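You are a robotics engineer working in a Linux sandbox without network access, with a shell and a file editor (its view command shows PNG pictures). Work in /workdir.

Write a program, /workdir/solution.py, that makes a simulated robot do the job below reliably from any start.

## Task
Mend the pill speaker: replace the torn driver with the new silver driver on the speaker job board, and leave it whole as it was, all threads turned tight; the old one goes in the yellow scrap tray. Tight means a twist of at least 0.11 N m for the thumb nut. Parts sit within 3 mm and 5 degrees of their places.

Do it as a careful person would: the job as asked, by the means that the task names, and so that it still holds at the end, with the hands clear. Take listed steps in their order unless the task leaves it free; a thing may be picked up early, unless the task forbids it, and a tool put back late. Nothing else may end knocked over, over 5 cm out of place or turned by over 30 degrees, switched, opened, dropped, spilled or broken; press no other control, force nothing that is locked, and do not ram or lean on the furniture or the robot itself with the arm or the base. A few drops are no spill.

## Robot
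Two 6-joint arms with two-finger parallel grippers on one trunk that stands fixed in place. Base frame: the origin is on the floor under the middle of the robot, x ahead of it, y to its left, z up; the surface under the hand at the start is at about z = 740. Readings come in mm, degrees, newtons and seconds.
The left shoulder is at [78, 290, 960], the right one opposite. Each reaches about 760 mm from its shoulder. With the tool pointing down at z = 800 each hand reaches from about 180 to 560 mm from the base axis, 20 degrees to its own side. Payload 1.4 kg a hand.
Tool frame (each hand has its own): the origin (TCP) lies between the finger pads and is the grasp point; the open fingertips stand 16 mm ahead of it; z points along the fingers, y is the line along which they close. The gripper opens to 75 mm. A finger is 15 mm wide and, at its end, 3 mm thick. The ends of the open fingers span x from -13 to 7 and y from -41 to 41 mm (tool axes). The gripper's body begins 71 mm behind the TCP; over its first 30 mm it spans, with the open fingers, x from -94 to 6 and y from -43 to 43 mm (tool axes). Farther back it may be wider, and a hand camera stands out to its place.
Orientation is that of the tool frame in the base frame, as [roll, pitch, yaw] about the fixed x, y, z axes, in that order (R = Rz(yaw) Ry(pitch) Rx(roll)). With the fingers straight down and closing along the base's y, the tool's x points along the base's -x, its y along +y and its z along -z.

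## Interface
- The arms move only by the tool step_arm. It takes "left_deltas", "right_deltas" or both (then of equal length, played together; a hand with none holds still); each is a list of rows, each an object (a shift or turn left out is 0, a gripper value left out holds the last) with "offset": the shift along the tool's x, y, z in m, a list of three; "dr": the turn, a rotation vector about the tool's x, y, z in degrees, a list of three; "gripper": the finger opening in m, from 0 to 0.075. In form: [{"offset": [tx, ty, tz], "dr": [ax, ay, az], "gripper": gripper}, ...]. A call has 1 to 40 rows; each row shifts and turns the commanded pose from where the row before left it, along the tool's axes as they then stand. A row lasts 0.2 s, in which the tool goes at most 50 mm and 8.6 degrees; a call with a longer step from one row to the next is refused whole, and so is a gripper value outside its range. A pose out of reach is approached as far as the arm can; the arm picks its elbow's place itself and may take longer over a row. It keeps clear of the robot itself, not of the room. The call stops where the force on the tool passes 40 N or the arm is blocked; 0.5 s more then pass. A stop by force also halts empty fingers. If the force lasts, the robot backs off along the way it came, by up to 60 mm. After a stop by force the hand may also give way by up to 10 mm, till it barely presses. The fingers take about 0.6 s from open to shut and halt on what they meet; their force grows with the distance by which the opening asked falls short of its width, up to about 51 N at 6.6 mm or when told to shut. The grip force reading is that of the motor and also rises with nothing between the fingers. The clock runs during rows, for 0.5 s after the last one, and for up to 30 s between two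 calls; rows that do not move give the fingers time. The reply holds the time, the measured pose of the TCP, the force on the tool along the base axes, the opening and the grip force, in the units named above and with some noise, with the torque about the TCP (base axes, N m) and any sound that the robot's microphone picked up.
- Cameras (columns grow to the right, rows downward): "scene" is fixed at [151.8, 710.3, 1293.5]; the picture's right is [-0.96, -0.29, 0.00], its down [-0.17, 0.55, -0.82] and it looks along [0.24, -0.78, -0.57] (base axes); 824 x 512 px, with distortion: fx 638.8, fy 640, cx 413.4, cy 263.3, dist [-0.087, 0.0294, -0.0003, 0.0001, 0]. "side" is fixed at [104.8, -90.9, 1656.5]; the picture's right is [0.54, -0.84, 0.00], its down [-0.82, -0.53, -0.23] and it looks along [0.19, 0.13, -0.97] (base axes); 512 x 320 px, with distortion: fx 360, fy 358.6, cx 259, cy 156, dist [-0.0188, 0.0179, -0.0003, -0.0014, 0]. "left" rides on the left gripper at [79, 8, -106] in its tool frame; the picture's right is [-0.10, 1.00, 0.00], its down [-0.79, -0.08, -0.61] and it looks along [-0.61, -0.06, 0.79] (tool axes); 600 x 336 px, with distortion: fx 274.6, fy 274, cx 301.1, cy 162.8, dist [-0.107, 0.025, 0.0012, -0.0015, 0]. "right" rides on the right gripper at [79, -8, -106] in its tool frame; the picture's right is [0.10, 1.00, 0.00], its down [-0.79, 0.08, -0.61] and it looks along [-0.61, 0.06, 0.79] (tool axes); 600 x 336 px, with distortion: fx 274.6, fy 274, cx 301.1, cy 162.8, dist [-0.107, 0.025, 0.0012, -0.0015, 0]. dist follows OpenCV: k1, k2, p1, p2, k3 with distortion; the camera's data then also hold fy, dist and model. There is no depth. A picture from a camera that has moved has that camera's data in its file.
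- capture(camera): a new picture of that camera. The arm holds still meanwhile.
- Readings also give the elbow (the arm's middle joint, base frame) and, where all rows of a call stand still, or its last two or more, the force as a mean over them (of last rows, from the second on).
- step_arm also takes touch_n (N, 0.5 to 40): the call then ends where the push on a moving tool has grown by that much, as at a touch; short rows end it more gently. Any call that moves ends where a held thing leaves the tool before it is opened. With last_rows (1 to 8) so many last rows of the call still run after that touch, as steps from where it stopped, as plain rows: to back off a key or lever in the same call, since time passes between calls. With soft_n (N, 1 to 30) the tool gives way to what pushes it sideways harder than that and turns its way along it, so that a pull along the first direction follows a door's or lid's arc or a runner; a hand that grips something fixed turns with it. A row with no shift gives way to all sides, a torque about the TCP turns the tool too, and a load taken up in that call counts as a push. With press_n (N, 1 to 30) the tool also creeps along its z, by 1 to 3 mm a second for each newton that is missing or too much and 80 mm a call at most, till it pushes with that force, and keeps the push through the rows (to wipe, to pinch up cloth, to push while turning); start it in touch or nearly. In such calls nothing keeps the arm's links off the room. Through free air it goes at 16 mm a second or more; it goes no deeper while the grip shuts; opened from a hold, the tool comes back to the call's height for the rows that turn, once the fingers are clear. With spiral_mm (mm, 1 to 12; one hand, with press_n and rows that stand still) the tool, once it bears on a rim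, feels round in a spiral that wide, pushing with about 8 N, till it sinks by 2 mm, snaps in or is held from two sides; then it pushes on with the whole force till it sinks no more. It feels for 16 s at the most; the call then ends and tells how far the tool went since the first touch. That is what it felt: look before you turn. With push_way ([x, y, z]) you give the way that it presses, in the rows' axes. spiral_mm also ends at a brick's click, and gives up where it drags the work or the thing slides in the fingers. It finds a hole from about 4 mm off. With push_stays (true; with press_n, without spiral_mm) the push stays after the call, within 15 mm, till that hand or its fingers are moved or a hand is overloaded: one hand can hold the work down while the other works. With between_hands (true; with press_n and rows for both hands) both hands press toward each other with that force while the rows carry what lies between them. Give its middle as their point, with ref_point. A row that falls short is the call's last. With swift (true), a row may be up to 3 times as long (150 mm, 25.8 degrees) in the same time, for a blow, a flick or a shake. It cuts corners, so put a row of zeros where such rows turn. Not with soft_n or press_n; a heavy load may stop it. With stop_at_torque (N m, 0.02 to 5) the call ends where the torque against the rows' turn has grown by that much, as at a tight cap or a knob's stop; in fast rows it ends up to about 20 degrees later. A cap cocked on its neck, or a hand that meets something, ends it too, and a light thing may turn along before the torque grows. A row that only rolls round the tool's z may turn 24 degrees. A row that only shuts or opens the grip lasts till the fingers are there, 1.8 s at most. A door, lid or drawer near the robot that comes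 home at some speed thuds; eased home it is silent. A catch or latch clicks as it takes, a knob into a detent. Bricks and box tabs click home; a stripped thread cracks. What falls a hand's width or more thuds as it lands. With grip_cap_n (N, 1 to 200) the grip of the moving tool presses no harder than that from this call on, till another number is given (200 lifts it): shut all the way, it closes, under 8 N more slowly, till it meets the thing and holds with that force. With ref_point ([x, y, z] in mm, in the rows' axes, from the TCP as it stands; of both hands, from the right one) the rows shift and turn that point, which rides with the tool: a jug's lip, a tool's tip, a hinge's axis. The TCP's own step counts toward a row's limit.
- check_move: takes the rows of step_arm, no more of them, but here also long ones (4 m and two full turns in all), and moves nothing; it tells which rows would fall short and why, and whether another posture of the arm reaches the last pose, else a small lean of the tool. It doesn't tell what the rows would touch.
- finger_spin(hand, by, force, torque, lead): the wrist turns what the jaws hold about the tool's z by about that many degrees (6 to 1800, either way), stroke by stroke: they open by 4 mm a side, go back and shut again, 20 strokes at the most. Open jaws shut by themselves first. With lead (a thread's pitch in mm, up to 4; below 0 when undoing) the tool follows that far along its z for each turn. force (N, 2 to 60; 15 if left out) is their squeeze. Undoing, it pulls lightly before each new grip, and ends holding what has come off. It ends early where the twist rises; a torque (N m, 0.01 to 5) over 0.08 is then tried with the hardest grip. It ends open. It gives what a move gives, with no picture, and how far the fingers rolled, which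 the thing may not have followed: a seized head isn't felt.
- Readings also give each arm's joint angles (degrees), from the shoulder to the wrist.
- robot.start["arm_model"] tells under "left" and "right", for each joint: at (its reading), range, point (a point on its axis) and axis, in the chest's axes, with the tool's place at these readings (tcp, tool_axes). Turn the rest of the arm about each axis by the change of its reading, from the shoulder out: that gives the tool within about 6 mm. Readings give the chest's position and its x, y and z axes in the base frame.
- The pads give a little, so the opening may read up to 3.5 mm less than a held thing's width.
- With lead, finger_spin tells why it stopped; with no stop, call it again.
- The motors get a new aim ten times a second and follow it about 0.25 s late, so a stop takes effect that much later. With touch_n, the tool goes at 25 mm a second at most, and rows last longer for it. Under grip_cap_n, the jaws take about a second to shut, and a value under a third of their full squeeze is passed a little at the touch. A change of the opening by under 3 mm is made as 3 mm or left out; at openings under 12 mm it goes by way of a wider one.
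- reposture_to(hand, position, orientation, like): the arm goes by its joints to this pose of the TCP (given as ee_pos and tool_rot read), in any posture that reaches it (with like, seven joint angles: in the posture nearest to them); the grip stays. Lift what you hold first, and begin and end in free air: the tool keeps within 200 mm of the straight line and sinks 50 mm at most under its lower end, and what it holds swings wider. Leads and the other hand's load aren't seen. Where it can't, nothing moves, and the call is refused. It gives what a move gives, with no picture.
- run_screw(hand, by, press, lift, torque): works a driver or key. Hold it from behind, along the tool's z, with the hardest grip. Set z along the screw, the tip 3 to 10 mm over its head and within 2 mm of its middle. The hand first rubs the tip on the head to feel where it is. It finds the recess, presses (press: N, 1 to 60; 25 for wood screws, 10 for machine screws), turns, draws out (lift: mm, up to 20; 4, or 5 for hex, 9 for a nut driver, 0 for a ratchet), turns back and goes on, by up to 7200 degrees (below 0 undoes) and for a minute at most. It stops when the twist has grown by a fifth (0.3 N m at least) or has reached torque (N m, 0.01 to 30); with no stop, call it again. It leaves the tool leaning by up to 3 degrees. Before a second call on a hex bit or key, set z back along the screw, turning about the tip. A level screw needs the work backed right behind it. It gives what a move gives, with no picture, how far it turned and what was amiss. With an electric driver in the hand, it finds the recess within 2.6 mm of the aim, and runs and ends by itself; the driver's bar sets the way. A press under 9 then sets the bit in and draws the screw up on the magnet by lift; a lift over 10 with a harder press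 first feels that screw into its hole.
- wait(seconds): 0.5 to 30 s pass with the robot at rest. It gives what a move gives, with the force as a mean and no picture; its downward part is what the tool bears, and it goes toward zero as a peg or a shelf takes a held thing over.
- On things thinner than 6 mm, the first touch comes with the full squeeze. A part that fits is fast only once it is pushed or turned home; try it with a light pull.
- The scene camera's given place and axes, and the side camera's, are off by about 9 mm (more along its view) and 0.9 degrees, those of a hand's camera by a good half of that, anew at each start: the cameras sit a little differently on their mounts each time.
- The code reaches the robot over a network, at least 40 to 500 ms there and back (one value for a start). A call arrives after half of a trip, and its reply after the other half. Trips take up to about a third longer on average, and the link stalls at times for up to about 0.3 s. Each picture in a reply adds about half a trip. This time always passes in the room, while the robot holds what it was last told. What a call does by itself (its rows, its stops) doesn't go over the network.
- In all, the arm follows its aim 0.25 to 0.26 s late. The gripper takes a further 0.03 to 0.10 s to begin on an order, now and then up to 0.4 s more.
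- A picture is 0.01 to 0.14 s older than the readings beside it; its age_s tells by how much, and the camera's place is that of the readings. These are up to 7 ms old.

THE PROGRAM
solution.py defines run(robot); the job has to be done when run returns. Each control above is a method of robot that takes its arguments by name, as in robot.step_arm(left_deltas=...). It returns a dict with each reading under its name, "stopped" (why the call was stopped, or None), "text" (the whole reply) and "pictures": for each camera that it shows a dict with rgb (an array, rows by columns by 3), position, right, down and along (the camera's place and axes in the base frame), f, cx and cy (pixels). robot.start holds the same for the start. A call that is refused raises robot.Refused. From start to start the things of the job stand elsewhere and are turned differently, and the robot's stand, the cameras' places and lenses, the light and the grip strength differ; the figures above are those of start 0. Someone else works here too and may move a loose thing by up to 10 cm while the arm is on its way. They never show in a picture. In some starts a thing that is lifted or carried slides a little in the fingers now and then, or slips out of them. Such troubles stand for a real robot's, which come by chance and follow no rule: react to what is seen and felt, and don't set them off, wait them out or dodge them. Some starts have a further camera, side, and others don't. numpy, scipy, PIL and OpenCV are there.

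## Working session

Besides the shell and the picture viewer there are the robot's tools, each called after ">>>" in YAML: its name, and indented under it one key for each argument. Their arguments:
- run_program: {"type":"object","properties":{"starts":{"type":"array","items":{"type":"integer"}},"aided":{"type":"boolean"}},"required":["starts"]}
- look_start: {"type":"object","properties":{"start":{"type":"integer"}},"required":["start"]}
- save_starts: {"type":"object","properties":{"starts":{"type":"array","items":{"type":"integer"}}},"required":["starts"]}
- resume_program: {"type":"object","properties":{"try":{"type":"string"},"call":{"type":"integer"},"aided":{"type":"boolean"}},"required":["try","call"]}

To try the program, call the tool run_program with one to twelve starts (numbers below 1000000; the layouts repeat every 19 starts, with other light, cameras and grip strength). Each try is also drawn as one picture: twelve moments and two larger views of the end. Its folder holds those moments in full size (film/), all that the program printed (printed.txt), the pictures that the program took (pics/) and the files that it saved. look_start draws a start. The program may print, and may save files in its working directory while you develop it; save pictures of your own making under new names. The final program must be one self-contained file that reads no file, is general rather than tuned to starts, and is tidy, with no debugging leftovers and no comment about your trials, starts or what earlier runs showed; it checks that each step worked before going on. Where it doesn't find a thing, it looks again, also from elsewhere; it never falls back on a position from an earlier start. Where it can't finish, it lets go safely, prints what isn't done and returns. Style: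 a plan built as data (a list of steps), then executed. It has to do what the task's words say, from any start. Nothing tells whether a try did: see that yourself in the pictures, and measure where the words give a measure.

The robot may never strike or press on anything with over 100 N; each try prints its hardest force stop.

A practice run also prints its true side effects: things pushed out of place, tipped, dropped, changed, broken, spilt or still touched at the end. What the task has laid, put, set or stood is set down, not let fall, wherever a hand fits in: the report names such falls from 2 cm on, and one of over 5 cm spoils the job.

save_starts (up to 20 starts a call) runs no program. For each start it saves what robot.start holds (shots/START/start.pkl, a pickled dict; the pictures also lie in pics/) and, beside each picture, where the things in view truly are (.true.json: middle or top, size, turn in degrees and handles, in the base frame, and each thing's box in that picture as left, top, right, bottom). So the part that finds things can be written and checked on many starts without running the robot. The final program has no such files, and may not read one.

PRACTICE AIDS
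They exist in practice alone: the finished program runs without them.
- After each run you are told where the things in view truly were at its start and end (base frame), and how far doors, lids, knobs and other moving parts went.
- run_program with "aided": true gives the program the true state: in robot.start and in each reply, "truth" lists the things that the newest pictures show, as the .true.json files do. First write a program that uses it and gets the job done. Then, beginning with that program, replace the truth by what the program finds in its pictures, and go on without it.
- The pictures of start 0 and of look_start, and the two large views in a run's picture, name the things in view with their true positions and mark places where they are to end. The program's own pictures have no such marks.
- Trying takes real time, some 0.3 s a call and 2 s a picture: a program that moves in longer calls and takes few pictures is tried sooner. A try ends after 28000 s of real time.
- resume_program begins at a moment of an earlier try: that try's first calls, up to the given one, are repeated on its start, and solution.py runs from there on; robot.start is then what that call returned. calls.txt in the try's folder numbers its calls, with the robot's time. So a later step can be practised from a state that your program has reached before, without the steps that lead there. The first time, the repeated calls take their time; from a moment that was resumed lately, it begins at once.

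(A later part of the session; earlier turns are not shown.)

```bash
cd /workdir && cat src/30_arm.py src/70_job.py
```

```text
# ---------------------------------------------------------------- arms

FRICTION = np.array([0.22, 1.25, 0.78, 0.58, 0.65, 0.6])    # degrees a joint trails its aim, as a rule
DROOP = np.array([0, -0.22, -0.17, 0, 0, 0])                # degrees its aim leads it either way
STIFFNESS = np.radians([80, 80, 80, 10, 10, 10])            # N m per degree
POSTURE = np.array([0, 30, 75, 72, 90, 0.0])
STILL, UP = {"offset": [0, 0, 0]}, np.array([0, 0, 1.0])
WRIST = np.array([-44, 0, -190.0])                          # in the tool frame
PLAY = np.array([0.17, 0.04, 0.02, 0.03, 0.06, 0.03])       # degrees a link trails its motor


def tool_reading(reply, side):
    return pose_of(reply[side + "_ee_pos"],
                   Rotation.from_euler("xyz", reply[side + "_tool_rot"], degrees=True).as_matrix())


def camera_reading(picture):
    axes = np.array([picture["right"], picture["down"], picture["along"]]).T
    return pose_of(picture["position"], Rotation.from_matrix(axes).as_matrix())


class Arm:
    """One arm: its readings, its calibration, and moves that allow for its soft joints."""

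    def __init__(self, robot, side):
        start = robot.start
        self.robot, self.side, self.sign = robot, side, 1 if side == "left" else -1
        self.chain = Chain(start["arm_model"][side], pose_of(start["chest position"], np.array(start["chest axes"]).T))
        self.set_errors(np.zeros((3, 6)))
        self.mount = self.given_mount = inv(tool_reading(start, side)) @ camera_reading(start["pictures"][side])
        self.load, self.droop, self.friction = np.zeros(3), DROOP, FRICTION
        self.other = self.part = None
        self.unsure = self.learned = self.parked = False
        self.note(start)
        self.aim = self.former_aim = self.joints

    def note(self, reply):
        joints = np.array(reply[self.side + "_joint angles"])[Chain.USED]
        self.joints = self.chain.inverse(tool_reading(reply, self.side), joints)[0]
        if reply.get("stopped"):
            self.aim, self.unsure = self.joints, True
        self.width = reply[self.side + "_width"]
        self.twist = reply[self.side + "_moment"][2]

    def call(self, control, **arguments):
        reply = control(**arguments)
        self.note(reply)
        self.other.note(reply)
        return reply

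    # -- where the links truly are

    def set_errors(self, errors):
        """Rows, each in units of its likely size: the joints' offsets, their sag, the tool's shift and the base's tilt."""
        self.errors = errors
        middle = at(400, 0, 800)
        self.base = middle @ nudged(np.eye(4), errors[2] * [0, 0, 0, 0.7, 0.7, 0.7]) @ inv(middle)

    def leverage(self, joints):
        """Per joint: how much more the wrist's weight bears on it than usual, and its turn per mm of the tool."""
        pose, slope = self.chain.forward(joints)
        back = np.swapaxes(slope, -1, -2)
        lever = pose[..., None, :3, :3] @ np.array([-44, 0, -110.0])
        weight = np.degrees(back[..., 2]) + np.cross(back[..., 3:], lever)[..., 2]
        return weight / 100 + [0, 4, 2.6, 0, 0, 0], np.linalg.solve(back @ slope + 1e-4 * np.eye(6), back[..., :3])

    def links(self, joints, leverage=None):
        """The links' true angles at some readings. The shift fades as the arm stretches."""
        strain, turns = self.leverage(joints) if leverage is None else leverage
        shift = turns @ (self.errors[2, :3] * 20)
        shift /= np.maximum(1, norm(shift, axis=-1, keepdims=True) / 12)
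        return joints + self.errors[0] * [0.6, 0.7, 0.7, 3, 1.5, 3] + self.errors[1] * strain * 0.3 + shift

    def trail(self):
        return PLAY * np.clip((self.aim - self.joints) / 0.3, -1, 1)

    @property
    def pose(self):
        return self.base @ self.chain.forward(self.links(self.joints) - self.trail())[0]

    def solve(self, poses, start=None):
        """Joint readings at which the tool truly stands at the poses, and the degrees left to the limits."""
        if start is None:
            start = np.broadcast_to(POSTURE, poses.shape[:-2] + (6,)).copy()
            bearing = self.bearing(poses @ np.r_[WRIST, 1])
            start[..., 0] = bearing * self.chain.axes[0, 2]
            start[..., 5] = wrapped(bearing - heading_of(poses)) * self.chain.axes[0, 2]
        links, miss = self.chain.inverse(inv(self.base) @ poses, start)
        joints = links
        for _ in range(2 if len(poses) > 200 else 5):
            joints = joints + links - self.links(joints)
        room = np.minimum(joints - self.chain.low, self.chain.high - joints)
        room[..., 2] = np.minimum(joints, links)[..., 2] - 17      # the elbow is to stay bent
        return joints, np.where(miss < 0.5, room.min(-1), -90)

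    # -- moving

    def balance(self, joints, force):
        """The aim at which the tool, at these joints, gives a force (N), and how far friction lets the aim be off it."""
        strain = self.leverage(joints)[0] * [0, 1, 0, 0, 0, 0]
        bend = np.degrees(np.divide(force, 1000) @ self.chain.forward(joints)[1][..., :3, :]) / STIFFNESS
        return joints + self.droop + 0.09 * strain + bend, np.maximum(0.1, self.friction - 0.37 * strain)

    def rows(self, aims, grip=None, swift=False):
        """Rows for step_arm that take the aim through these joint values."""
        rows, poses = [], self.chain.forward(np.vstack([self.aim, aims]))[0]
        for before, after in zip(poses, poses[1:]):
            whole = gap(before, after)
            parts = int(max(norm(whole[:3]) / 48, norm(whole[3:]) / 8.3) / (3 if swift else 1)) + 1
            for part in range(parts):
                axes = nudged(before, whole * part / parts)[:3, :3]
                rows.append({"offset": (whole[:3] @ axes / parts / 1000).tolist(),
                             "dr": (whole[3:] @ axes / parts).tolist()})
        if grip is not None:
            rows[0]["gripper"] = grip / 1000
        self.former_aim, self.aim, self.parked = self.aim, aims[-1], False
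        return rows

    def lead(self, poses):
        """Aims that take the tool through the poses, ahead of its friction and its load."""
        joints, room = self.solve(np.array(poses))
        if room[0] < -60:
            joints[0], room[0] = self.joints, 0
        met = np.nonzero(room > -60)[0]
        joints = np.array([np.interp(np.arange(len(poses)), met, column[met]) for column in joints.T]).T
        astray = (self.base @ self.chain.forward(self.links(joints))[0] - poses)[:, :3, 3]
        if room[-1] < -5 or astray[:, 2].min() < -15 or norm(astray, axis=1).max() > 80:
            raise Trouble(f"the {self.side} arm can't reach {poses[-1][:3, 3].round()}")
        middle, friction = self.balance(self.joints, np.zeros(3))
        way, ways, reached = np.clip((self.aim - middle) / friction, -1, 1), [], joints[0]
        for target in joints[1:]:
            moves = abs(target - reached) > 0.04
            way, reached = np.where(moves, np.sign(target - reached), way), np.where(moves, target, reached)
            ways.append(way)
        self.way = np.where(abs(joints[-1] - joints[max(-3, -len(joints))]) > 0.4, way, 0)
        middle, friction = self.balance(joints, self.load)
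        return np.clip(middle + np.array(ways[:1] + ways) * (friction + PLAY), self.chain.low + 0.5, self.chain.high - 0.5)

    def bearing(self, point):
        way = np.asarray(point)[..., :2] - self.chain.points[0, :2]
        return np.degrees(np.arctan2(way[..., 1], way[..., 0]))

    def line(self, start, end, speed):
        """Poses after start up to end, so many mm apart, turning the way that the wrist can."""
        first, last = (self.bearing(pose[:3, 3]) + wrapped(heading_of(pose) - self.bearing(pose[:3, 3]))
                       for pose in (start, end))
        rest = gap(start, nudged(end, np.r_[0, 0, 0, 0, 0, first - last]))
        count = int(max(norm(rest[:3]) / speed, (norm(rest[3:]) + abs(last - first)) / min(7, speed / 3))) + 1
        return [nudged(nudged(start, rest * share), np.r_[0, 0, 0, 0, 0, (last - first) * share])
                for share in np.arange(1, count + 1) / count]

    def path(self, goals, speed):
        poses = [self.pose]
        for goal in goals:
            poses += self.line(poses[-1], goal, speed)
        return self.lead(poses)

    def send(self, rows, rest=1, again=True, **options):
        """Play rows; returns whether a torque ended them. If the arm balks at the first, it is led up to them anew."""
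        rows = rows + [STILL] * rest
        for first in range(0, len(rows), 40):
            reply = self.call(self.robot.step_arm, **{self.side + "_deltas": rows[first:first + 40]}, **options)
            if again and not first and "(row 1: the arm can't take" in reply["text"] and not reply["stopped"]:
                start, end = self.former_aim, self.aim
                self.reset()
                lead_in, self.aim = self.rows(np.array([(self.aim + start) / 2, start])), end
                return self.send(lead_in + rows, 0, again=False, **options)
            if reply["stopped"]:
                if "stop_at_torque" in options and "torque" in reply["stopped"]:
                    return True
                raise Trouble(f"the {self.side} arm {reply['stopped'].split(';')[0]}")
        if abs(self.aim - self.joints)[[0, 5]].max() > 12:
            self.aim, self.unsure = self.joints, True
            raise Trouble(f"the {self.side} arm fell short of its rows")
        return False

    def reset(self):
        """Tell the arm to stand where it is, so that its aim is known again."""
        pose, joints = self.chain.forward(self.joints)[0], self.joints
        try:
            self.call(self.robot.reposture_to, hand=self.side, position=pose[:3, 3].tolist(),
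                      orientation=Rotation.from_matrix(pose[:3, :3]).as_euler("xyz", degrees=True).tolist(),
                      like=np.insert(joints, 2, 0).tolist())
            self.aim, self.unsure = joints, False
        except self.robot.Refused:
            self.send(self.pushing(joints, self.load), again=False)

    def move(self, *goals, speed=35, grip=None, rest=1, free=True):
        """Go through the goals; in free air, learn from the end how far the joints trail."""
        self.send(self.rows(self.path(goals, speed), grip), rest)
        if free and rest and self.followed(goals[-1]):
            middle, friction = self.balance(self.joints, self.load)
            surprise = 0.1 * np.clip(self.aim - middle - self.way * friction, -0.5, 0.5)
            self.droop, self.friction = self.droop + surprise * abs(self.way), self.friction + surprise * self.way

    def followed(self, goal, again=True):
        """Whether the joints are near their aim. If not, and the goal is close, it is tried once more."""
        middle, friction = self.balance(self.joints, self.load)
        if (abs(self.aim - middle) - friction).max() < 2:
            return True
        self.reset()
        if norm(gap(goal, self.pose)[:3]) > (25 if again else 8):
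            raise Blocked(f"the {self.side} arm is held back")
        if again:
            self.send(self.rows(self.path([goal], 8)))
            self.followed(goal, again=False)
        return False

    def approach(self, goal, tolerance, drop):
        """Come onto a pose with every joint running as it will for a drop from there, and trim till the pose is met."""
        target, below = self.solve(np.array([goal, raised(goal, -drop)]))[0]
        way = np.where(below - target < -0.2, -1, 1)
        run = way * np.maximum(abs(below - target) * 12 / drop, [0.6, 0.6, 0.6, 1, 1, 1])
        middle, friction = self.balance(target, self.load)
        ahead, trim = way * (friction + PLAY), 0
        for attempt in range(6):
            back = middle - run - ahead
            self.send(self.rows(np.array([(self.aim + back) / 2, back, back]
                                         + [middle + ahead + trim - run * share for share in (0.75, 0.5, 0.25, 0)])))
            if not self.followed(goal):
                continue
            miss = gap(goal, self.pose)
            if max(norm(miss[:2]), abs(miss[2]) / 3, 1.5 * norm(miss[3:])) < tolerance * (1 + attempt / 8):
                break
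            trim = np.clip(trim + (1 if attempt == 0 else 0.6) * (target - self.joints + self.trail()), -1, 1)

    def onward(self, drop, speed=3):
        """Go on straight down, keeping each joint's lead."""
        start = self.pose
        joints = self.solve(np.array([start] + self.line(start, raised(start, -drop), speed)))[0]
        self.send(self.rows(self.aim + joints[1:] - joints[0]))

    def drawn_in(self, poses):
        """The poses, each moved as far toward the shoulder as the arm's reach calls for."""
        inward = self.chain.points[0, :2] - poses[:, :2, 3]
        shifts = np.multiply.outer([0, 6, 12, 20, 32, 48, 70], inward / norm(inward, axis=1, keepdims=True))
        options = at(shifts[..., 0], shifts[..., 1]) @ poses
        return options[(self.solve(options)[1] > 0).argmax(0), np.arange(len(poses))]

    def rise(self, height, speed=8, **options):
        self.move(*self.drawn_in(raised(self.pose, [height])), speed=speed, **options)

    def pushing(self, joints, force):
        """Rows that make the tool, held at these joints, push with a force."""
        return self.rows(self.aim + np.outer([0.25, 0.5, 0.75, 1], self.balance(joints, force)[0] - self.aim))

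    def grip(self, width, force=200):
        self.former_aim = self.aim
        self.send([{"gripper": width / 1000}], rest=0, grip_cap_n=force)

    # -- looking

    def look(self):
        """A picture of the hand's camera, with the gripper masked out."""
        picture = self.robot.capture(camera=self.side)["pictures"][self.side]
        self.joints = self.chain.inverse(camera_reading(picture) @ inv(self.given_mount), self.joints)[0]
        tool = self.pose
        view = View(picture, tool @ self.mount)
        view.tool, view.joints, view.trail, view.arm = tool, self.joints, self.trail(), self.side
        outline = np.vstack([FINGER, [[5, 0, -50], [5, 30, -62], [-55, 25, -62]]]) + [0, self.width / 2, 0]
        for side in (1, -1):
            view.hide(placed(tool, outline[:7] * [1, side, 1]))
            view.hide(placed(tool, outline[[0, 1, 6, 7, 8, 9, 10]] * [1, side, 1]))
        view.free[258:, 100:500] = 0
        return view


# ---------------------------------------------------------------- the job

class Job(Hands):
    """The steps. Each goes on from whatever state it finds, so that it can be tried again."""

    def learn_cameras(self):
        for arm in self.arms:
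            if arm.mount is arm.given_mount:
                self.learn_camera(arm)
                self.park(arm)

    def get_ready(self):
        """Have the speaker at a good place, and both arms calibrated."""
        if self.origin is None:
            self.origin = self.speaker.pose
        if self.place is None or effort(self.place, self.speaker.pose[None])[0] > 0.45:
            place = self.choose_place()
            if effort(place, self.speaker.pose[None])[0] > 0.05:
                self.carry_speaker(place)
            self.place = self.speaker.pose
        first, second = sorted(self.arms, key=lambda arm: not arm.learned)
        if not second.learned:
            self.place, self.horizon = None, self.horizon - 15      # should this fail, a nearer place is next
            self.learn_arms((first, VIEWPOINTS[:5]), (second, VIEWPOINTS), (first, VIEWPOINTS[4:]))
            self.place = self.speaker.pose
            self.survey()
        if self.reallot() < -10:
            self.place = None
            raise Trouble("there is no room for the parts")

    def take_out(self, part):
        if part.seated or self.housed(part):
            self.get_ready()
            if part.seated and part is self.grille:
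                arm = self.pull_grille()
            elif part.seated and part.round:
                arm = self.unscrew(part)
            else:
                way = self.resting_place(part, self.takers(part), self.givers(part))
                if way is None:
                    raise Trouble(f"there is no room for the {part.name}")
                self.pick(part, way)
                arm = way.arm
            self.set_aside(arm)

    def in_tray(self, part):
        return not part.seated and (abs(placed(inv(self.tray.pose), part.pose[:3, 3])[:2]) < [34, 27]).all()

    def scrap(self, part):
        if not self.in_tray(part):
            if part.seated:
                self.get_ready()
            way = self.fetch(part)
            self.put(way.arm, way.pose, self.tray)
        if not self.in_tray(part):
            raise Trouble(f"the {part.name} isn't in the tray")

    def put_in(self, part):
        self.get_ready()
        if part.round:
            self.screw(part)
        else:
            if not (part.seated or self.sits(part)):
                self.fit(part)
            part.seated = True
            self.settle(part)
        if part is self.grille:
            self.press_home()

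    def put_back(self):
        """Stand the speaker where it was found, or as near to that as there is room."""
        places, room = self.spots(self.speaker, self.blocks(self.speaker))
        places = np.vstack([self.origin[None], places[effort(self.origin, places) < 1.5]])
        free = self.room(placed_all(places, self.speaker.spine()[0]), self.blocks(self.speaker)) > 32
        costs = effort(self.origin, places) + 9 * ~(free & (self.carries(places)[1] > -10))
        if effort(self.origin, self.speaker.pose[None])[0] > costs.min() + 0.3:
            self.carry_speaker(places[costs.argmin()])

    def stand_clear(self):
        for arm in self.arms:
            self.park(arm)

    def free_hands(self):
        """Set down what the hands still hold, and take them off the work."""
        for arm in self.arms:
            part = arm.part
            arm.load[:] = 0
            arm.reset()
            if part is not None:
                arm.grip(0, part.force)
                if arm.width < part.across - 6:
                    part.pose, part.held, arm.part = self.where(part), None, None
                else:
                    arm.load[2] = part.weight
            elif not arm.parked:
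                arm.grip(min(75, arm.width + 14))
        for arm in self.arms:
            if arm.pose[2, 3] < GRILLE_TOP + 25:
                arm.rise(25 if arm.part else GRILLE_TOP + 30 - arm.pose[2, 3], free=False)
        for arm in self.arms:
            if arm.part is not None:
                self.set_aside(arm)

    def regroup(self):
        """After a trouble: free the hands, and see anew where everything is."""
        self.free_hands()
        if self.origin is not None:
            for part in reversed(self.loose()):
                if part is not self.tray and self.search(part) and part.seat is not None and part.edges and not part.round:
                    part.seated = self.sits(part)
            self.survey()

    def attempt(self, action, *arguments, tries=6):
        for count in range(tries):
            try:
                if count:
                    self.regroup()
                action(self, *arguments)
                return True
            except (Trouble, self.robot.Refused, ValueError, cv2.error) as trouble:
                print(f"    trouble: {trouble}")
        return False


PLAN = [
    ("find where the cameras sit on the hands", Job.learn_cameras),
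    ("find the speaker", Job.find_speaker),
    ("find the board, the tray and the new driver", Job.survey),
    ("bring the speaker within reach of both arms", Job.get_ready),
    ("pull the grille off", Job.take_out, "grille"),
    ("unscrew the first thumb nut", Job.take_out, "first nut"),
    ("unscrew the second thumb nut", Job.take_out, "second nut"),
    ("take the clamp plate out", Job.take_out, "plate"),
    ("take the gasket out", Job.take_out, "gasket"),
    ("see which driver is torn", Job.tell_drivers_apart),
    ("put the torn driver into the scrap tray", Job.scrap, "torn driver"),
    ("put the new driver in", Job.put_in, "new driver"),
    ("put the gasket back", Job.put_in, "gasket"),
    ("put the clamp plate back", Job.put_in, "plate"),
    ("screw the second thumb nut tight", Job.put_in, "second nut"),
    ("screw the first thumb nut tight", Job.put_in, "first nut"),
    ("see that the second thumb nut is still tight", Job.put_in, "second nut"),
    ("press the grille on", Job.put_in, "grille"),
    ("stand the speaker where it was", Job.put_back),
    ("take the hands clear", Job.stand_clear),
]


def run(robot):
    job = Job(robot)
    for index, (words, action, *names) in enumerate(PLAN):
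        print(words)
        if not job.attempt(action, *[job.parts[name] for name in names]):
            job.attempt(Job.free_hands, tries=1)
            job.attempt(Job.stand_clear, tries=1)
            print("not done: " + "; ".join(step[0] for step in PLAN[index:]))
            return
    print("the speaker is mended")
```

```bash
cd /workdir && cat src/40_parts.py src/52_eyes.py
```

```text
# ---------------------------------------------------------------- the parts
# A part's frame has its origin in the middle of its underside, and x along its length.

GRILLE_TOP = BOARD + 60
STUD_X, DRIVER_X, STUD_TOP = 92.8, 47.8, 54.7
DARK, PALE = np.ones(3) / 3, -np.ones(3) / 3
BRASS, BLUE, GREEN = np.array([-0.6, -0.2, 0.8]), np.array([1, 0, -1.0]), np.array([1, -1, 0.0])

HOLES, STUDS = (DRIVER_X, -DRIVER_X), (STUD_X, -STUD_X)

NUT_EDGES = [Edge(np.vstack([disc(10.2, 0), disc(10.2, 10)]), BRASS)]
DRIVER_EDGES = [Edge(np.vstack([disc(19, 23), disc(18.3, 24.3), disc(16.7, 25)]), DARK), Edge(slab(46, 46, 4.5, 23))] + [
    Edge(disc(1.7, 23, x, y), DARK) for x in (-18, 18) for y in (-18, 18)]
GASKET_EDGES = [Edge(np.vstack([slab(212, 50, 25, 0), slab(212, 50, 25, 5)]), BLUE)] + [
    Edge(disc(19.8, z, x), -BLUE, side) for x in HOLES for z, side in ((0, -1), (5, 1))]
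PLATE_EDGES = [Edge(slab(212, 50, 25, 4)), Edge(slab(212, 50, 25, 0), None, 1), Edge(slab(30, 12, 0.5, 13))] + [
    Edge(disc(19.8, z, x), None, side) for x in HOLES for z, side in ((0, -1), (4, 0))] + [Edge(disc(3, 4, x)) for x in STUDS]
UNDER_PLATE_EDGES = [Edge(slab(212, 50, 25, 35.7), BLUE, 1)] + [Edge(disc(19.8, 35.7, x), -BLUE, -1) for x in HOLES]
TRAY_EDGES = [Edge(np.vstack([slab(100, 85, 8, 0), slab(100, 85, 8, 20)]), BRASS)]
HOUSING_EDGES = [Edge(slab(34, 38.5, 0.5, 27.3), GREEN), Edge(slab(230, 58, 29, 22), DARK)]


def shifted(edges, pose):
    return [Edge(placed(pose, edge.solid), edge.colour, edge.side) for edge in edges]


def stud_edges(low, colour):
    return [Edge(np.vstack([disc(2.5, low, x), disc(2.5, STUD_TOP - 1.2, x), disc(1.4, STUD_TOP, x)]), colour)
            for x in STUDS]


class Part:
    """A thing of the job: its shape, how it is gripped, and where it is now."""

    def __init__(self, name, size, edges=None, across=0, tips=0, headings=(), back=0, force=30, weight=0.0,
                 seat=None, entry=0, slack=0):
        self.name, self.size, self.edges, self.weight = name, size, edges, weight
        self.across, self.force = across, force     # the width that the fingers grip, and how hard
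        self.tips, self.headings, self.back = tips, headings, back      # where the fingertips go, and which ways round
        self.seat, self.entry = seat, entry         # its place in the housing, and the height at which it is free of it
        self.slack = slack                          # it has gone in if it is no higher than this over its place
        self.seated, self.seen = seat is not None, name == "speaker"     # seen: from close by
        self.pose = self.held = self.spot = None    # when loose; in the tool frame when held; the spot kept for it
        self.sag = 0.0                              # when held, an end may hang so much lower than is known
        self.long, self.round, self.flat = size[0] > 2 * size[1], size[0] < 30, size[0] > 10 * size[2]
        self.swing = 0 if self.round else 45 if size[0] == size[1] else 90     # a wider turn shows nothing new
        self.opening, self.hover = min(75, across + 22), max(40, size[2] - tips + 18)

    def grasp(self, heading, lean=0, along=0):
        return at(along, yaw=heading) @ hand_at(-self.back, 0, self.tips + 4 + abs(lean) / 12, 0, lean) @ at(z=-12)

    def handles(self):
        """All that it can be gripped by at need: the heading, the place along it, and the width there."""
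        if self.round:
            return [(heading, 0, self.across) for heading in range(0, 360, 24)]
        places = (0, 35, -35, 70, -70) if self.headings == (0, 180) else (0,)
        bridge = [(90, 0, 55), (270, 0, 55)] if self.name == "gasket" else []
        return [(heading, along, self.across) for heading in self.headings for along in places] + bridge

    def hull(self):
        length, width, height = self.size
        radius = width / 2 if self.long or self.round else 4
        return np.vstack([slab(length, width, radius, 0), slab(length, width, radius, height)])

    def spine(self):
        """Points and a radius, whose circles cover the ground that the part takes."""
        length, width, _ = self.size
        along = np.linspace(-1, 1, 7) * (length - width) / 2 if self.long else [0]
        return np.outer(along, [1, 0, 0]), width / 2 if self.long or self.round else 0.65 * width


class Nut(Part):
    """A thumb nut, and what is learned while it is turned."""

    def __init__(self, name, x):
        super().__init__(name, (20.4, 20.4, 10), NUT_EDGES, 20, 0, (0, 90, 180, 270), seat=at(x, 0, 45), entry=10,
                         slack=1.3)
        self.rise = 0.0     # how far up its stud it is
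        self.begin(at())

    def begin(self, pose):
        """Keep where the nut is to stay, and start anew on how far a stroke drags it and how a back swing lands."""
        self.home, self.walk, self.landing = pose[:2, 3], np.zeros(2), np.array([0, 0, 2.0])


def make_parts():
    along, across, square = (0, 180), (90, 270), (0, 90, 180, 270)
    driver = dict(size=(46, 46, 25), edges=DRIVER_EDGES, across=46, tips=16, headings=square, weight=0.5,
                  entry=15, slack=7)
    parts = [
        Part("speaker", (230, 58, 60), None, 58, 3, along, force=60, weight=6),
        Part("grille", (230, 58, 38), None, 58, 12, along, back=20, force=60, weight=1, seat=at(z=22), entry=24,
             slack=12),
        Nut("first nut", STUD_X),
        Nut("second nut", -STUD_X),
        Part("plate", (212, 50, 13), PLATE_EDGES, 30, 5, across, weight=0.5, seat=at(z=40.7), entry=14, slack=2.5),
        Part("gasket", (212, 50, 5), GASKET_EDGES, 50, -0.5, along, seat=at(z=35.7), entry=19, slack=4.5),
        Part("good driver", seat=at(-DRIVER_X, 0, 13.6), **driver),
        Part("torn driver", seat=at(DRIVER_X, 0, 13.6), **driver),
        Part("new driver", **driver),
        Part("tray", (100, 85, 20), TRAY_EDGES)]
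    return {part.name: part for part in parts}


# ---------------------------------------------------------------- looking

OVERVIEWS = ((265, 300, 0, -5), (370, 300, 0, 0), (360, 130, 0, 5), (265, 110, 0, -5), (290, 30, -50, 15))
LEVEL = (3, 3, 1.2, 0.4, 0.4, 1.5)      # how far a thing that stands on the board may be off, along and about its axes
# swing off the arm's bearing, lean, distance, and the place along the grille
VIEWPOINTS = ((0, 10, 190, 0), (-50, 0, 170, 25), (-80, 15, 190, -25), (-30, 26, 170, 0), (25, -5, 170, -25),
              (80, 0, 175, 20), (55, 22, 200, 0), (-100, -5, 180, 0), (100, -5, 180, 0))


def viewpoint(target, heading, lean, distance):
    """The tool pose whose camera sees the target above the fingers, from that distance."""
    pose, angle = hand_at(heading=heading, lean=lean), np.radians(np.clip(46 - lean, 13, 22))
    sight = [79, 0, -106] + distance * np.array([-np.sin(angle), 0, np.cos(angle)])
    return at(*(np.asarray(target) - pose[:3, :3] @ sight)) @ pose


def leanings(view, pose):
    """A driver's pose, tipped every way about its flange, as far as the camera would still see its face."""
    top = pose @ at(z=23)
    sight = view.pose[:3, 3] - top[:3, 3]
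    tops = [nudged(top, tilt * np.array([0, 0, 0, np.cos(way), np.sin(way), 0]))
            for tilt in (18, 36, 54) for way in np.linspace(0, 2 * np.pi, 4 + tilt // 4, endpoint=False)]
    return [top @ at(z=-23) for top in tops if top[:3, 2] @ sight > 0.55 * norm(sight)]


def perches(seat):
    """The poses of a flat part that lies on top of one stud or of both, instead of in its seat."""
    height = STUD_TOP - seat[2, 3]
    slant = np.degrees(height / (2 * STUD_X))
    return np.array([nudged(seat, np.array([0, 0, rise, 0, pitch, 0]))
                     for rise, pitch in ((height / 2, slant), (height / 2, -slant), (height, 0))])


def best_of(finds, count):
    return sorted(finds, key=lambda find: -find[1])[:count]


def dark_patches(colours):
    grey = np.nan_to_num(colours[..., 0], nan=-1)
    return (ndi.grey_closing(grey, 45) - grey > 0.3) & (abs(colours[..., 1]) < 0.2) & (abs(colours[..., 2]) < 0.06)


class Eyes(Bench):
    """Calibration, and finding things in the pictures of the hands' cameras."""

    def learn_camera(self, arm):
        """Find where the camera sits on its hand, from the fingers' outlines against the room."""
        for attempt in range(3):
            shots = []
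            for width in (35, 75):
                views = []
                for k in (0, 1) if width == 35 else (1, 0):
                    arm.move(hand_at(360, arm.sign * (220 + 40 * k), 1080 + 20 * k,
                                     arm.sign * (5 + 10 * k - 20 * attempt), 62 + 6 * k + 8 * attempt),
                             speed=45, grip=width, rest=3)
                    views.append(arm.look())
                views[0].log = np.maximum(views[0].log, views[1].log)
                shots.append((views[0], arm.width))
            mount, agree = fit_mount(shots, arm.mount)
            if agree > 0.75:
                arm.mount = mount
                return
        raise Trouble(f"the {arm.side} camera doesn't show its fingers clearly")

    def calibrate(self):
        """Fit the joints' errors and the speaker's places to all sightings of the grille; returns the worst miss."""
        groups = [(arm, [np.array(column) for column in zip(*[s[1:] for s in self.sightings if s[0] == arm.side])])
                  for arm in self.arms]
        groups = [(arm, columns, arm.leverage(columns[0])) for arm, columns in groups if columns]
        count = 18 * len(groups)

        def misses(values):
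            x, y, yaw = values[count:].reshape(-1, 3).T
            result, priors, tops = [], [values[:count]], at(x, y, GRILLE_TOP, yaw)
            for (arm, columns, leverage), errors in zip(groups, values[:count].reshape(-1, 3, 6)):
                joints, trail, stand, seen, weight = columns
                arm.set_errors(errors)
                tools = arm.base @ arm.chain.forward(arm.links(joints, leverage) - trail)[0]
                result.append((weight @ gap(seen, inv(tools @ arm.mount) @ tops[stand])[..., None]).ravel())
                usual = arm.chain.forward(np.array([POSTURE, arm.links(POSTURE)]))[0][:, :, 3]
                priors.append((arm.base @ usual[1] - usual[0])[:3] / 2.5)
            return np.concatenate(result + priors)

        start = np.concatenate([arm.errors.ravel() for arm, _, _ in groups] + self.stands)
        values = least_squares(misses, start, loss="soft_l1", f_scale=3, x_scale="jac", max_nfev=20).x
        self.stands = list(values[count:].reshape(-1, 3))
        x, y, yaw = self.stands[-1]
        self.speaker.pose = at(x, y, BOARD, yaw)
        return abs(misses(values)[:6 * len(self.sightings)]).max()

    def sight(self, arm, stand):
        """Look at the grille, and take what is seen into the calibration; stand numbers the speaker's place."""
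        view = arm.look()
        found = sight_grille(view, levelled(self.speaker.pose, GRILLE_TOP))
        if found is None:
            return False
        top, weight = found
        if stand == len(self.stands):
            self.stands.append(np.r_[top[:2, 3], yaw_of(top)])
        self.sightings.append((arm.side, view.joints, view.trail, stand, inv(view.pose) @ top, weight))
        if self.calibrate() > 15:
            raise Trouble("the speaker has been moved")
        return True

    def vantage(self, arm, target, heading, lean=0, distance=190):
        """Go where the camera sees a point, leaning more and turning less if need be; returns whether the arm could."""
        swing = wrapped(heading - arm.bearing(target))
        poses = np.array([viewpoint(target, heading - less * swing, more, distance)
                          for less in (0, 0.4, 0.7) for more in range(lean, 43, 8)])
        poses = raised(poses, (GRILLE_TOP + 45 - poses[:, 2, 3]).clip(0))
        good = self.reach(arm, poses, self.blocks()) > 6
        if good.any():
            self.travel(arm, poses[good.argmax()], grip=75)
        return good.any()

    def learn_arms(self, *rounds):
        """Look at the grille from several sides while it stands still; each round is an arm and its viewpoints."""
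        kept, errors, stand = list(self.sightings), [arm.errors for arm in self.arms], len(self.stands)
        try:
            for arm, viewpoints in rounds:
                seen = 0
                for swing, lean, distance, along in viewpoints:
                    top = self.speaker.pose @ at(z=GRILLE_TOP - BOARD)
                    target = placed(top, [along, 0, 0])
                    heading = arm.bearing(target) + arm.sign * swing
                    if abs(wrapped(heading - yaw_of(top), 180)) < 45:
                        target = placed(at(*top[:3, 3], heading), [-35, 0, 0])
                    seen += self.vantage(arm, target, heading, lean, distance) and self.sight(arm, stand)
                if seen < (1 if arm.learned else 2):
                    raise Trouble(f"the {arm.side} camera doesn't find the grille")
        except Trouble:
            self.sightings, self.stands = kept, self.stands[:stand]
            for arm, old in zip(self.arms, errors):
                arm.set_errors(old)
            raise
        for arm, _ in rounds:
            arm.learned = True

    def overview(self, arm, hidden=()):
        """Pictures of the arm's side of the bench, with some parts masked out."""
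        views = []
        for x, y, heading, lean in OVERVIEWS:
            self.travel(arm, hand_at(x, arm.sign * y, 955, arm.sign * heading, lean), grip=75)
            views.append(arm.look())
            for part in hidden:
                views[-1].hide(placed(part.pose, part.hull()), 3)
        return views

    def nearest(self, pose, arms):
        return sorted(arms, key=lambda arm: norm(pose[:2, 3] - arm.chain.points[0, :2]))

    def find_speaker(self):
        """Find the long dark thing with the grille's holes, and calibrate the arm that is nearer to it."""
        for scout in self.arms:
            for pose, length, _ in blobs(dark_patches(fused(self.overview(scout), 35)), 8000, 9)[:2]:
                arm, self.speaker.pose = self.nearest(pose, self.arms)[0], pose
                for swing in (0, 40, -40) if length > 150 else ():
                    if self.vantage(arm, raised(pose, 60)[:3, 3], arm.bearing(pose[:3, 3]) + swing, 10, 220):
                        found = self.match(arm.look(), self.speaker, pose)
                        if found is not None:
                            self.speaker.pose = found
                            return self.learn_arms((arm, VIEWPOINTS))
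        raise Trouble("the speaker isn't to be found")

    def find_board(self, grey):
        """The board is the large grey patch, which what stands on it may cut into pieces."""
        known = self.board is not None and self.inside(map_points()) > 15
        pieces = patches(grey | known, 25000, 5)
        for group in [*combinations(pieces, 1), *combinations(pieces, 2)]:
            pose, length, width = rectangle(np.vstack(group))
            if 620 < length < 700 and 230 < width < 360:
                break
        else:
            if self.board is None:
                raise Trouble("the job board isn't to be found")
            return
        self.board = pose @ at(yaw=-90), np.array([width, length]) / 2
        self.surroundings = [(self.board[0] @ at(x, y), half, BOARD + 35) for x, y, half in (
            (width / 2 + 118, 0, (100, 600)), (0, length / 2 + 118, (400, 100)), (0, -length / 2 - 118, (400, 100)))]

    def survey(self):
        """Find the board, the tray, the new driver and whatever else stands on the board."""
        known, new = [part for part in self.loose() if part.seen], self.parts["new driver"]
        views = [view for arm in self.arms if arm.learned for view in self.overview(arm, known)]
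        bright, warm, green = np.moveaxis(fused(views), -1, 0)
        self.find_board((abs(warm) < 0.2) & (abs(green) < 0.06) & (bright < 0.6))
        inner = self.inside(map_points()) > 9
        yellow = (warm > 0.85) | ndi.binary_closing((warm > 0.85) & inner, iterations=12)
        coloured = ((abs(warm) > 0.25) | (abs(green) > 0.08)) & ~ndi.binary_dilation(yellow, iterations=3)
        self.clutter = [(pose, (length / 2, width / 2), BOARD + 18) for pose, length, width in blobs(coloured & inner, 1500, 5)]
        if not self.locate(views, self.tray, blobs(yellow & inner, 3000)) and self.tray.pose is None:
            raise Trouble("the tray isn't to be found")
        if not (new.seen or self.locate(views, new, self.cones(views))):
            views += [view for arm in self.arms if not arm.learned for view in self.overview(arm, known)]
            if not self.locate(views, new, self.cones(views)):
                raise Trouble("the new driver isn't to be found")

    def cones(self, views):
        """The small dark blobs on the board, in either arm's map."""
        inner = self.inside(map_points()) > 9
        maps = [fused([view for view in views if view.arm == side], 22) for side in sorted({view.arm for view in views})]
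        return [blob for colours in maps for blob in blobs(dark_patches(colours) & inner, 350)[:6] if blob[1] < 80]

    def inside(self, points):
        """How far points are inside the board's rim."""
        pose, half = self.board
        return (half - abs((points[..., :2] - pose[:2, 3]) @ pose[:2, :2])).min(-1)

    @staticmethod
    def locate(views, part, guesses):
        """Find a part's shape at one of some blobs of the map, in the pictures that show most of it; returns whether it did."""
        best = 0.12, None
        for guess, _, _ in guesses:
            guess = levelled(guess, BOARD)
            corners = placed(guess, part.hull())
            for view in sorted(views, key=lambda view: norm(view.pose[:3, 3] - guess[:3, 3])
                               / (view.shows(view.pixels(corners)).mean() + 0.01) ** 3)[:2]:
                pose, score = seek_shape(view, guess, part.edges, 25, part.swing)
                pose, agree = fit_shape(view, pose, part.edges, (3, 3, 1.5, 0.4, 0.4, 3), 5)
                best = max(best, (score * agree, pose), key=lambda found: found[0])
        if best[1] is not None:
            part.pose = levelled(best[1], BOARD)
        return best[1] is not None

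    def edges(self, part):
        """What shows of a part; of the open speaker, with the parts that are in it now."""
        if part is not self.speaker:
            return part.edges
        inside = {name: shifted(part.edges, part.seat) for name, part in self.parts.items() if part.seated and part.edges}
        if "plate" in inside:
            return inside["plate"] + UNDER_PLATE_EDGES + ([] if len(inside) > 4 else stud_edges(45, None))
        if "gasket" in inside:
            return inside["gasket"] + stud_edges(41, PALE)
        drivers = inside.values() if self.parts["gasket"].held is None else []      # their play is too much for the gasket
        return sum(drivers, HOUSING_EDGES + stud_edges(37, PALE))

    def shows_holes(self, part):
        return part is self.grille or part is self.speaker and self.grille.seated

    def match(self, view, part, guess, spread=LEVEL, span=12, others=(), reach=3):
        """The part's pose in a picture, close to a guess or to one of some other poses, or None."""
        if self.shows_holes(part):
            top = at(z=part.size[2])
            found = sight_grille(view, guess @ top)
            return None if found is None else found[0] @ inv(top)
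        edges = self.edges(part)
        rough = best_of([seek_shape(view, pose, edges, span, min(5, part.swing)) for pose in (guess, *others)], 2)
        pose, agree, _ = max(((*fit_shape(view, pose, edges, spread, reach), score) for pose, score in rough),
                             key=lambda find: find[1] * find[2])
        return pose if agree > 0.4 else None

    def sees(self, view, part):
        """Take a part's place from a picture, if that shows it about where it was."""
        pose = self.match(view, part, levelled(part.pose, BOARD) if part in (self.speaker, self.tray) else part.pose)
        if pose is None or norm(gap(part.pose, pose)[:2]) > 20:
            return False
        part.pose, part.seen = pose, part is not self.tray
        return True

    def see(self, view, part):
        if not self.sees(view, part):
            raise Trouble(f"the {part.name} isn't where it was")

    def visit(self, arm, part):
        """Go and see a part from above, if need be from several sides and with the other arm."""
        top = placed(part.pose, [0, 0, part.size[2]])
        if not any(self.vantage(scout, top, scout.bearing(top) + swing, 0, 170) and self.sees(scout.look(), part)
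                   for scout in (arm, arm.other) if scout.learned for swing in (0, 40, -40, 80, -80)):
            raise Trouble(f"the {part.name} isn't where it was")

    def spot_in(self, view, part, last):
        """The part's pose in a picture, anywhere round a place and also on top of other things, or None."""
        for other in self.parts.values():
            alike = np.allclose(other.size[:2], part.size[:2]) or part.round and other is self.tray
            if alike and other is not part and not (other.seated and other.long):
                view.hide(placed(self.where(other), other.hull()), 5)
        if self.shows_holes(part):
            return self.match(view, part, levelled(last, BOARD))
        edges = self.edges(part)
        level = [seek_shape(view, levelled(last, BOARD + height), edges, 130, part.swing)
                 for height in ((0,) if part is self.speaker else (0, 14, 28, 42))]
        tipped = [seek_shape(view, guess, edges, 20, part.swing) for pose, _ in best_of(level, 2)
                  for guess in leanings(view, pose)] if "driver" in part.name else []
        finds = [(None, 0.45 if part.round else 0.22)]
        for guesses, spread, reach, odds in ((level[:1], LEVEL, 5, 1), (level[1:], (3, 3, 6, 5, 5, 3), 8, 0.85),
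                                             (best_of(tipped, 4), (3, 3, 10, 10, 10, 4), 5, 0.75)):
            for guess, score in guesses:
                pose, agree = fit_shape(view, guess, edges, spread, reach)
                finds.append((pose, odds * score * agree))
        return best_of(finds, 1)[0][0]

    def search(self, part):
        """Look for a part from several sides till two finds agree; the place where it was last counts as one."""
        finds = [part.pose]
        for arm in self.nearest(part.pose, [arm for arm in self.arms if arm.learned]):
            for swing, ahead in ((0, 0), (50, -30), (-50, -30), (0, 70), (90, -70), (-90, -70), (0, -70)):
                heading = arm.bearing(part.pose[:3, 3]) + swing
                target = placed(at(*part.pose[:2, 3], BOARD + part.size[2], heading), [ahead - 25, 0, 0])
                pose = self.spot_in(arm.look(), part, part.pose) if self.vantage(arm, target, heading, 0, 230) else None
                if pose is not None:
                    if any(norm(gap(find, pose)[:3]) < 8 and tilt_of(inv(find) @ pose) < 10 for find in finds):
                        part.pose, part.seen = pose, True
                        return True
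                    finds.append(pose)
        return False

    def see_held(self, arm, fresh=False):
        """Measure how the hand holds its part; returns the picture, with that part masked out, and if it showed."""
        view, part = arm.look(), arm.part
        pose, tilts = view.tool @ part.held, np.where(abs(part.held[1, :2]) > 0.7, 0.6 if fresh else 3, 1)
        if part.round:
            spread, span = ((3, 3, 0.3, 0.3, 0.3, 0), 8) if fresh else ((0.4, 0.4, 3, 0.3, 0.3, 0), 0)
        else:
            spread, span = (3, 3, 2, *tilts, 1.5), 8 if fresh else 3
        slides = {} if fresh else {"others": raised(pose, [3, -3, -6, -9]), "reach": 5}
        found = None if part is self.speaker else self.match(view, part, pose, spread, span, **slides)
        if found is not None:
            part.held = inv(view.tool) @ found
        view.hide(placed(view.tool @ part.held, part.hull()), 4)
        return view, found is not None

    def sits(self, part):
        """Whether a loose part, as it was last seen, lies in its seat."""
        miss = inv(levelled(self.speaker.pose, BOARD) @ part.seat) @ part.pose
        return (abs(miss[:3, 3]) < [7, 7, 4]).all() and tilt_of(miss) < 5 and abs(wrapped(yaw_of(miss), 2 * part.swing)) < 5

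    def tell_drivers_apart(self):
        """The torn driver has a brown flange, the good one a silver one."""
        arm, drivers = self.worker, [self.parts["good driver"], self.parts["torn driver"]]
        flange = np.array([[x * a, y * b, 23] for x, y in ((20, 13), (13, 20)) for a in (1, -1) for b in (1, -1)])
        middle = placed(self.speaker.pose, [0, 0, 35])
        for heading in wrapped(yaw_of(self.speaker.pose) + 90, 180) + np.array([0, 30, -30, 60, -60]):
            if self.vantage(arm, middle, heading, 0, 170):
                view = arm.look()
                self.see(view, self.speaker)
                spots = view.pixels(np.array([placed(self.where(part), flange) for part in drivers]))
                warmth = np.median(view.sample(view.log, spots) @ BLUE, axis=1)
                if view.shows(spots).all() and abs(warmth[0] - warmth[1]) > 0.1:
                    if warmth[0] > warmth[1]:
                        drivers[0].seat, drivers[1].seat = drivers[1].seat, drivers[0].seat
                    self.parts["new driver"].seat = drivers[1].seat
                    return
        raise Trouble("the torn driver can't be told from the good one")
```

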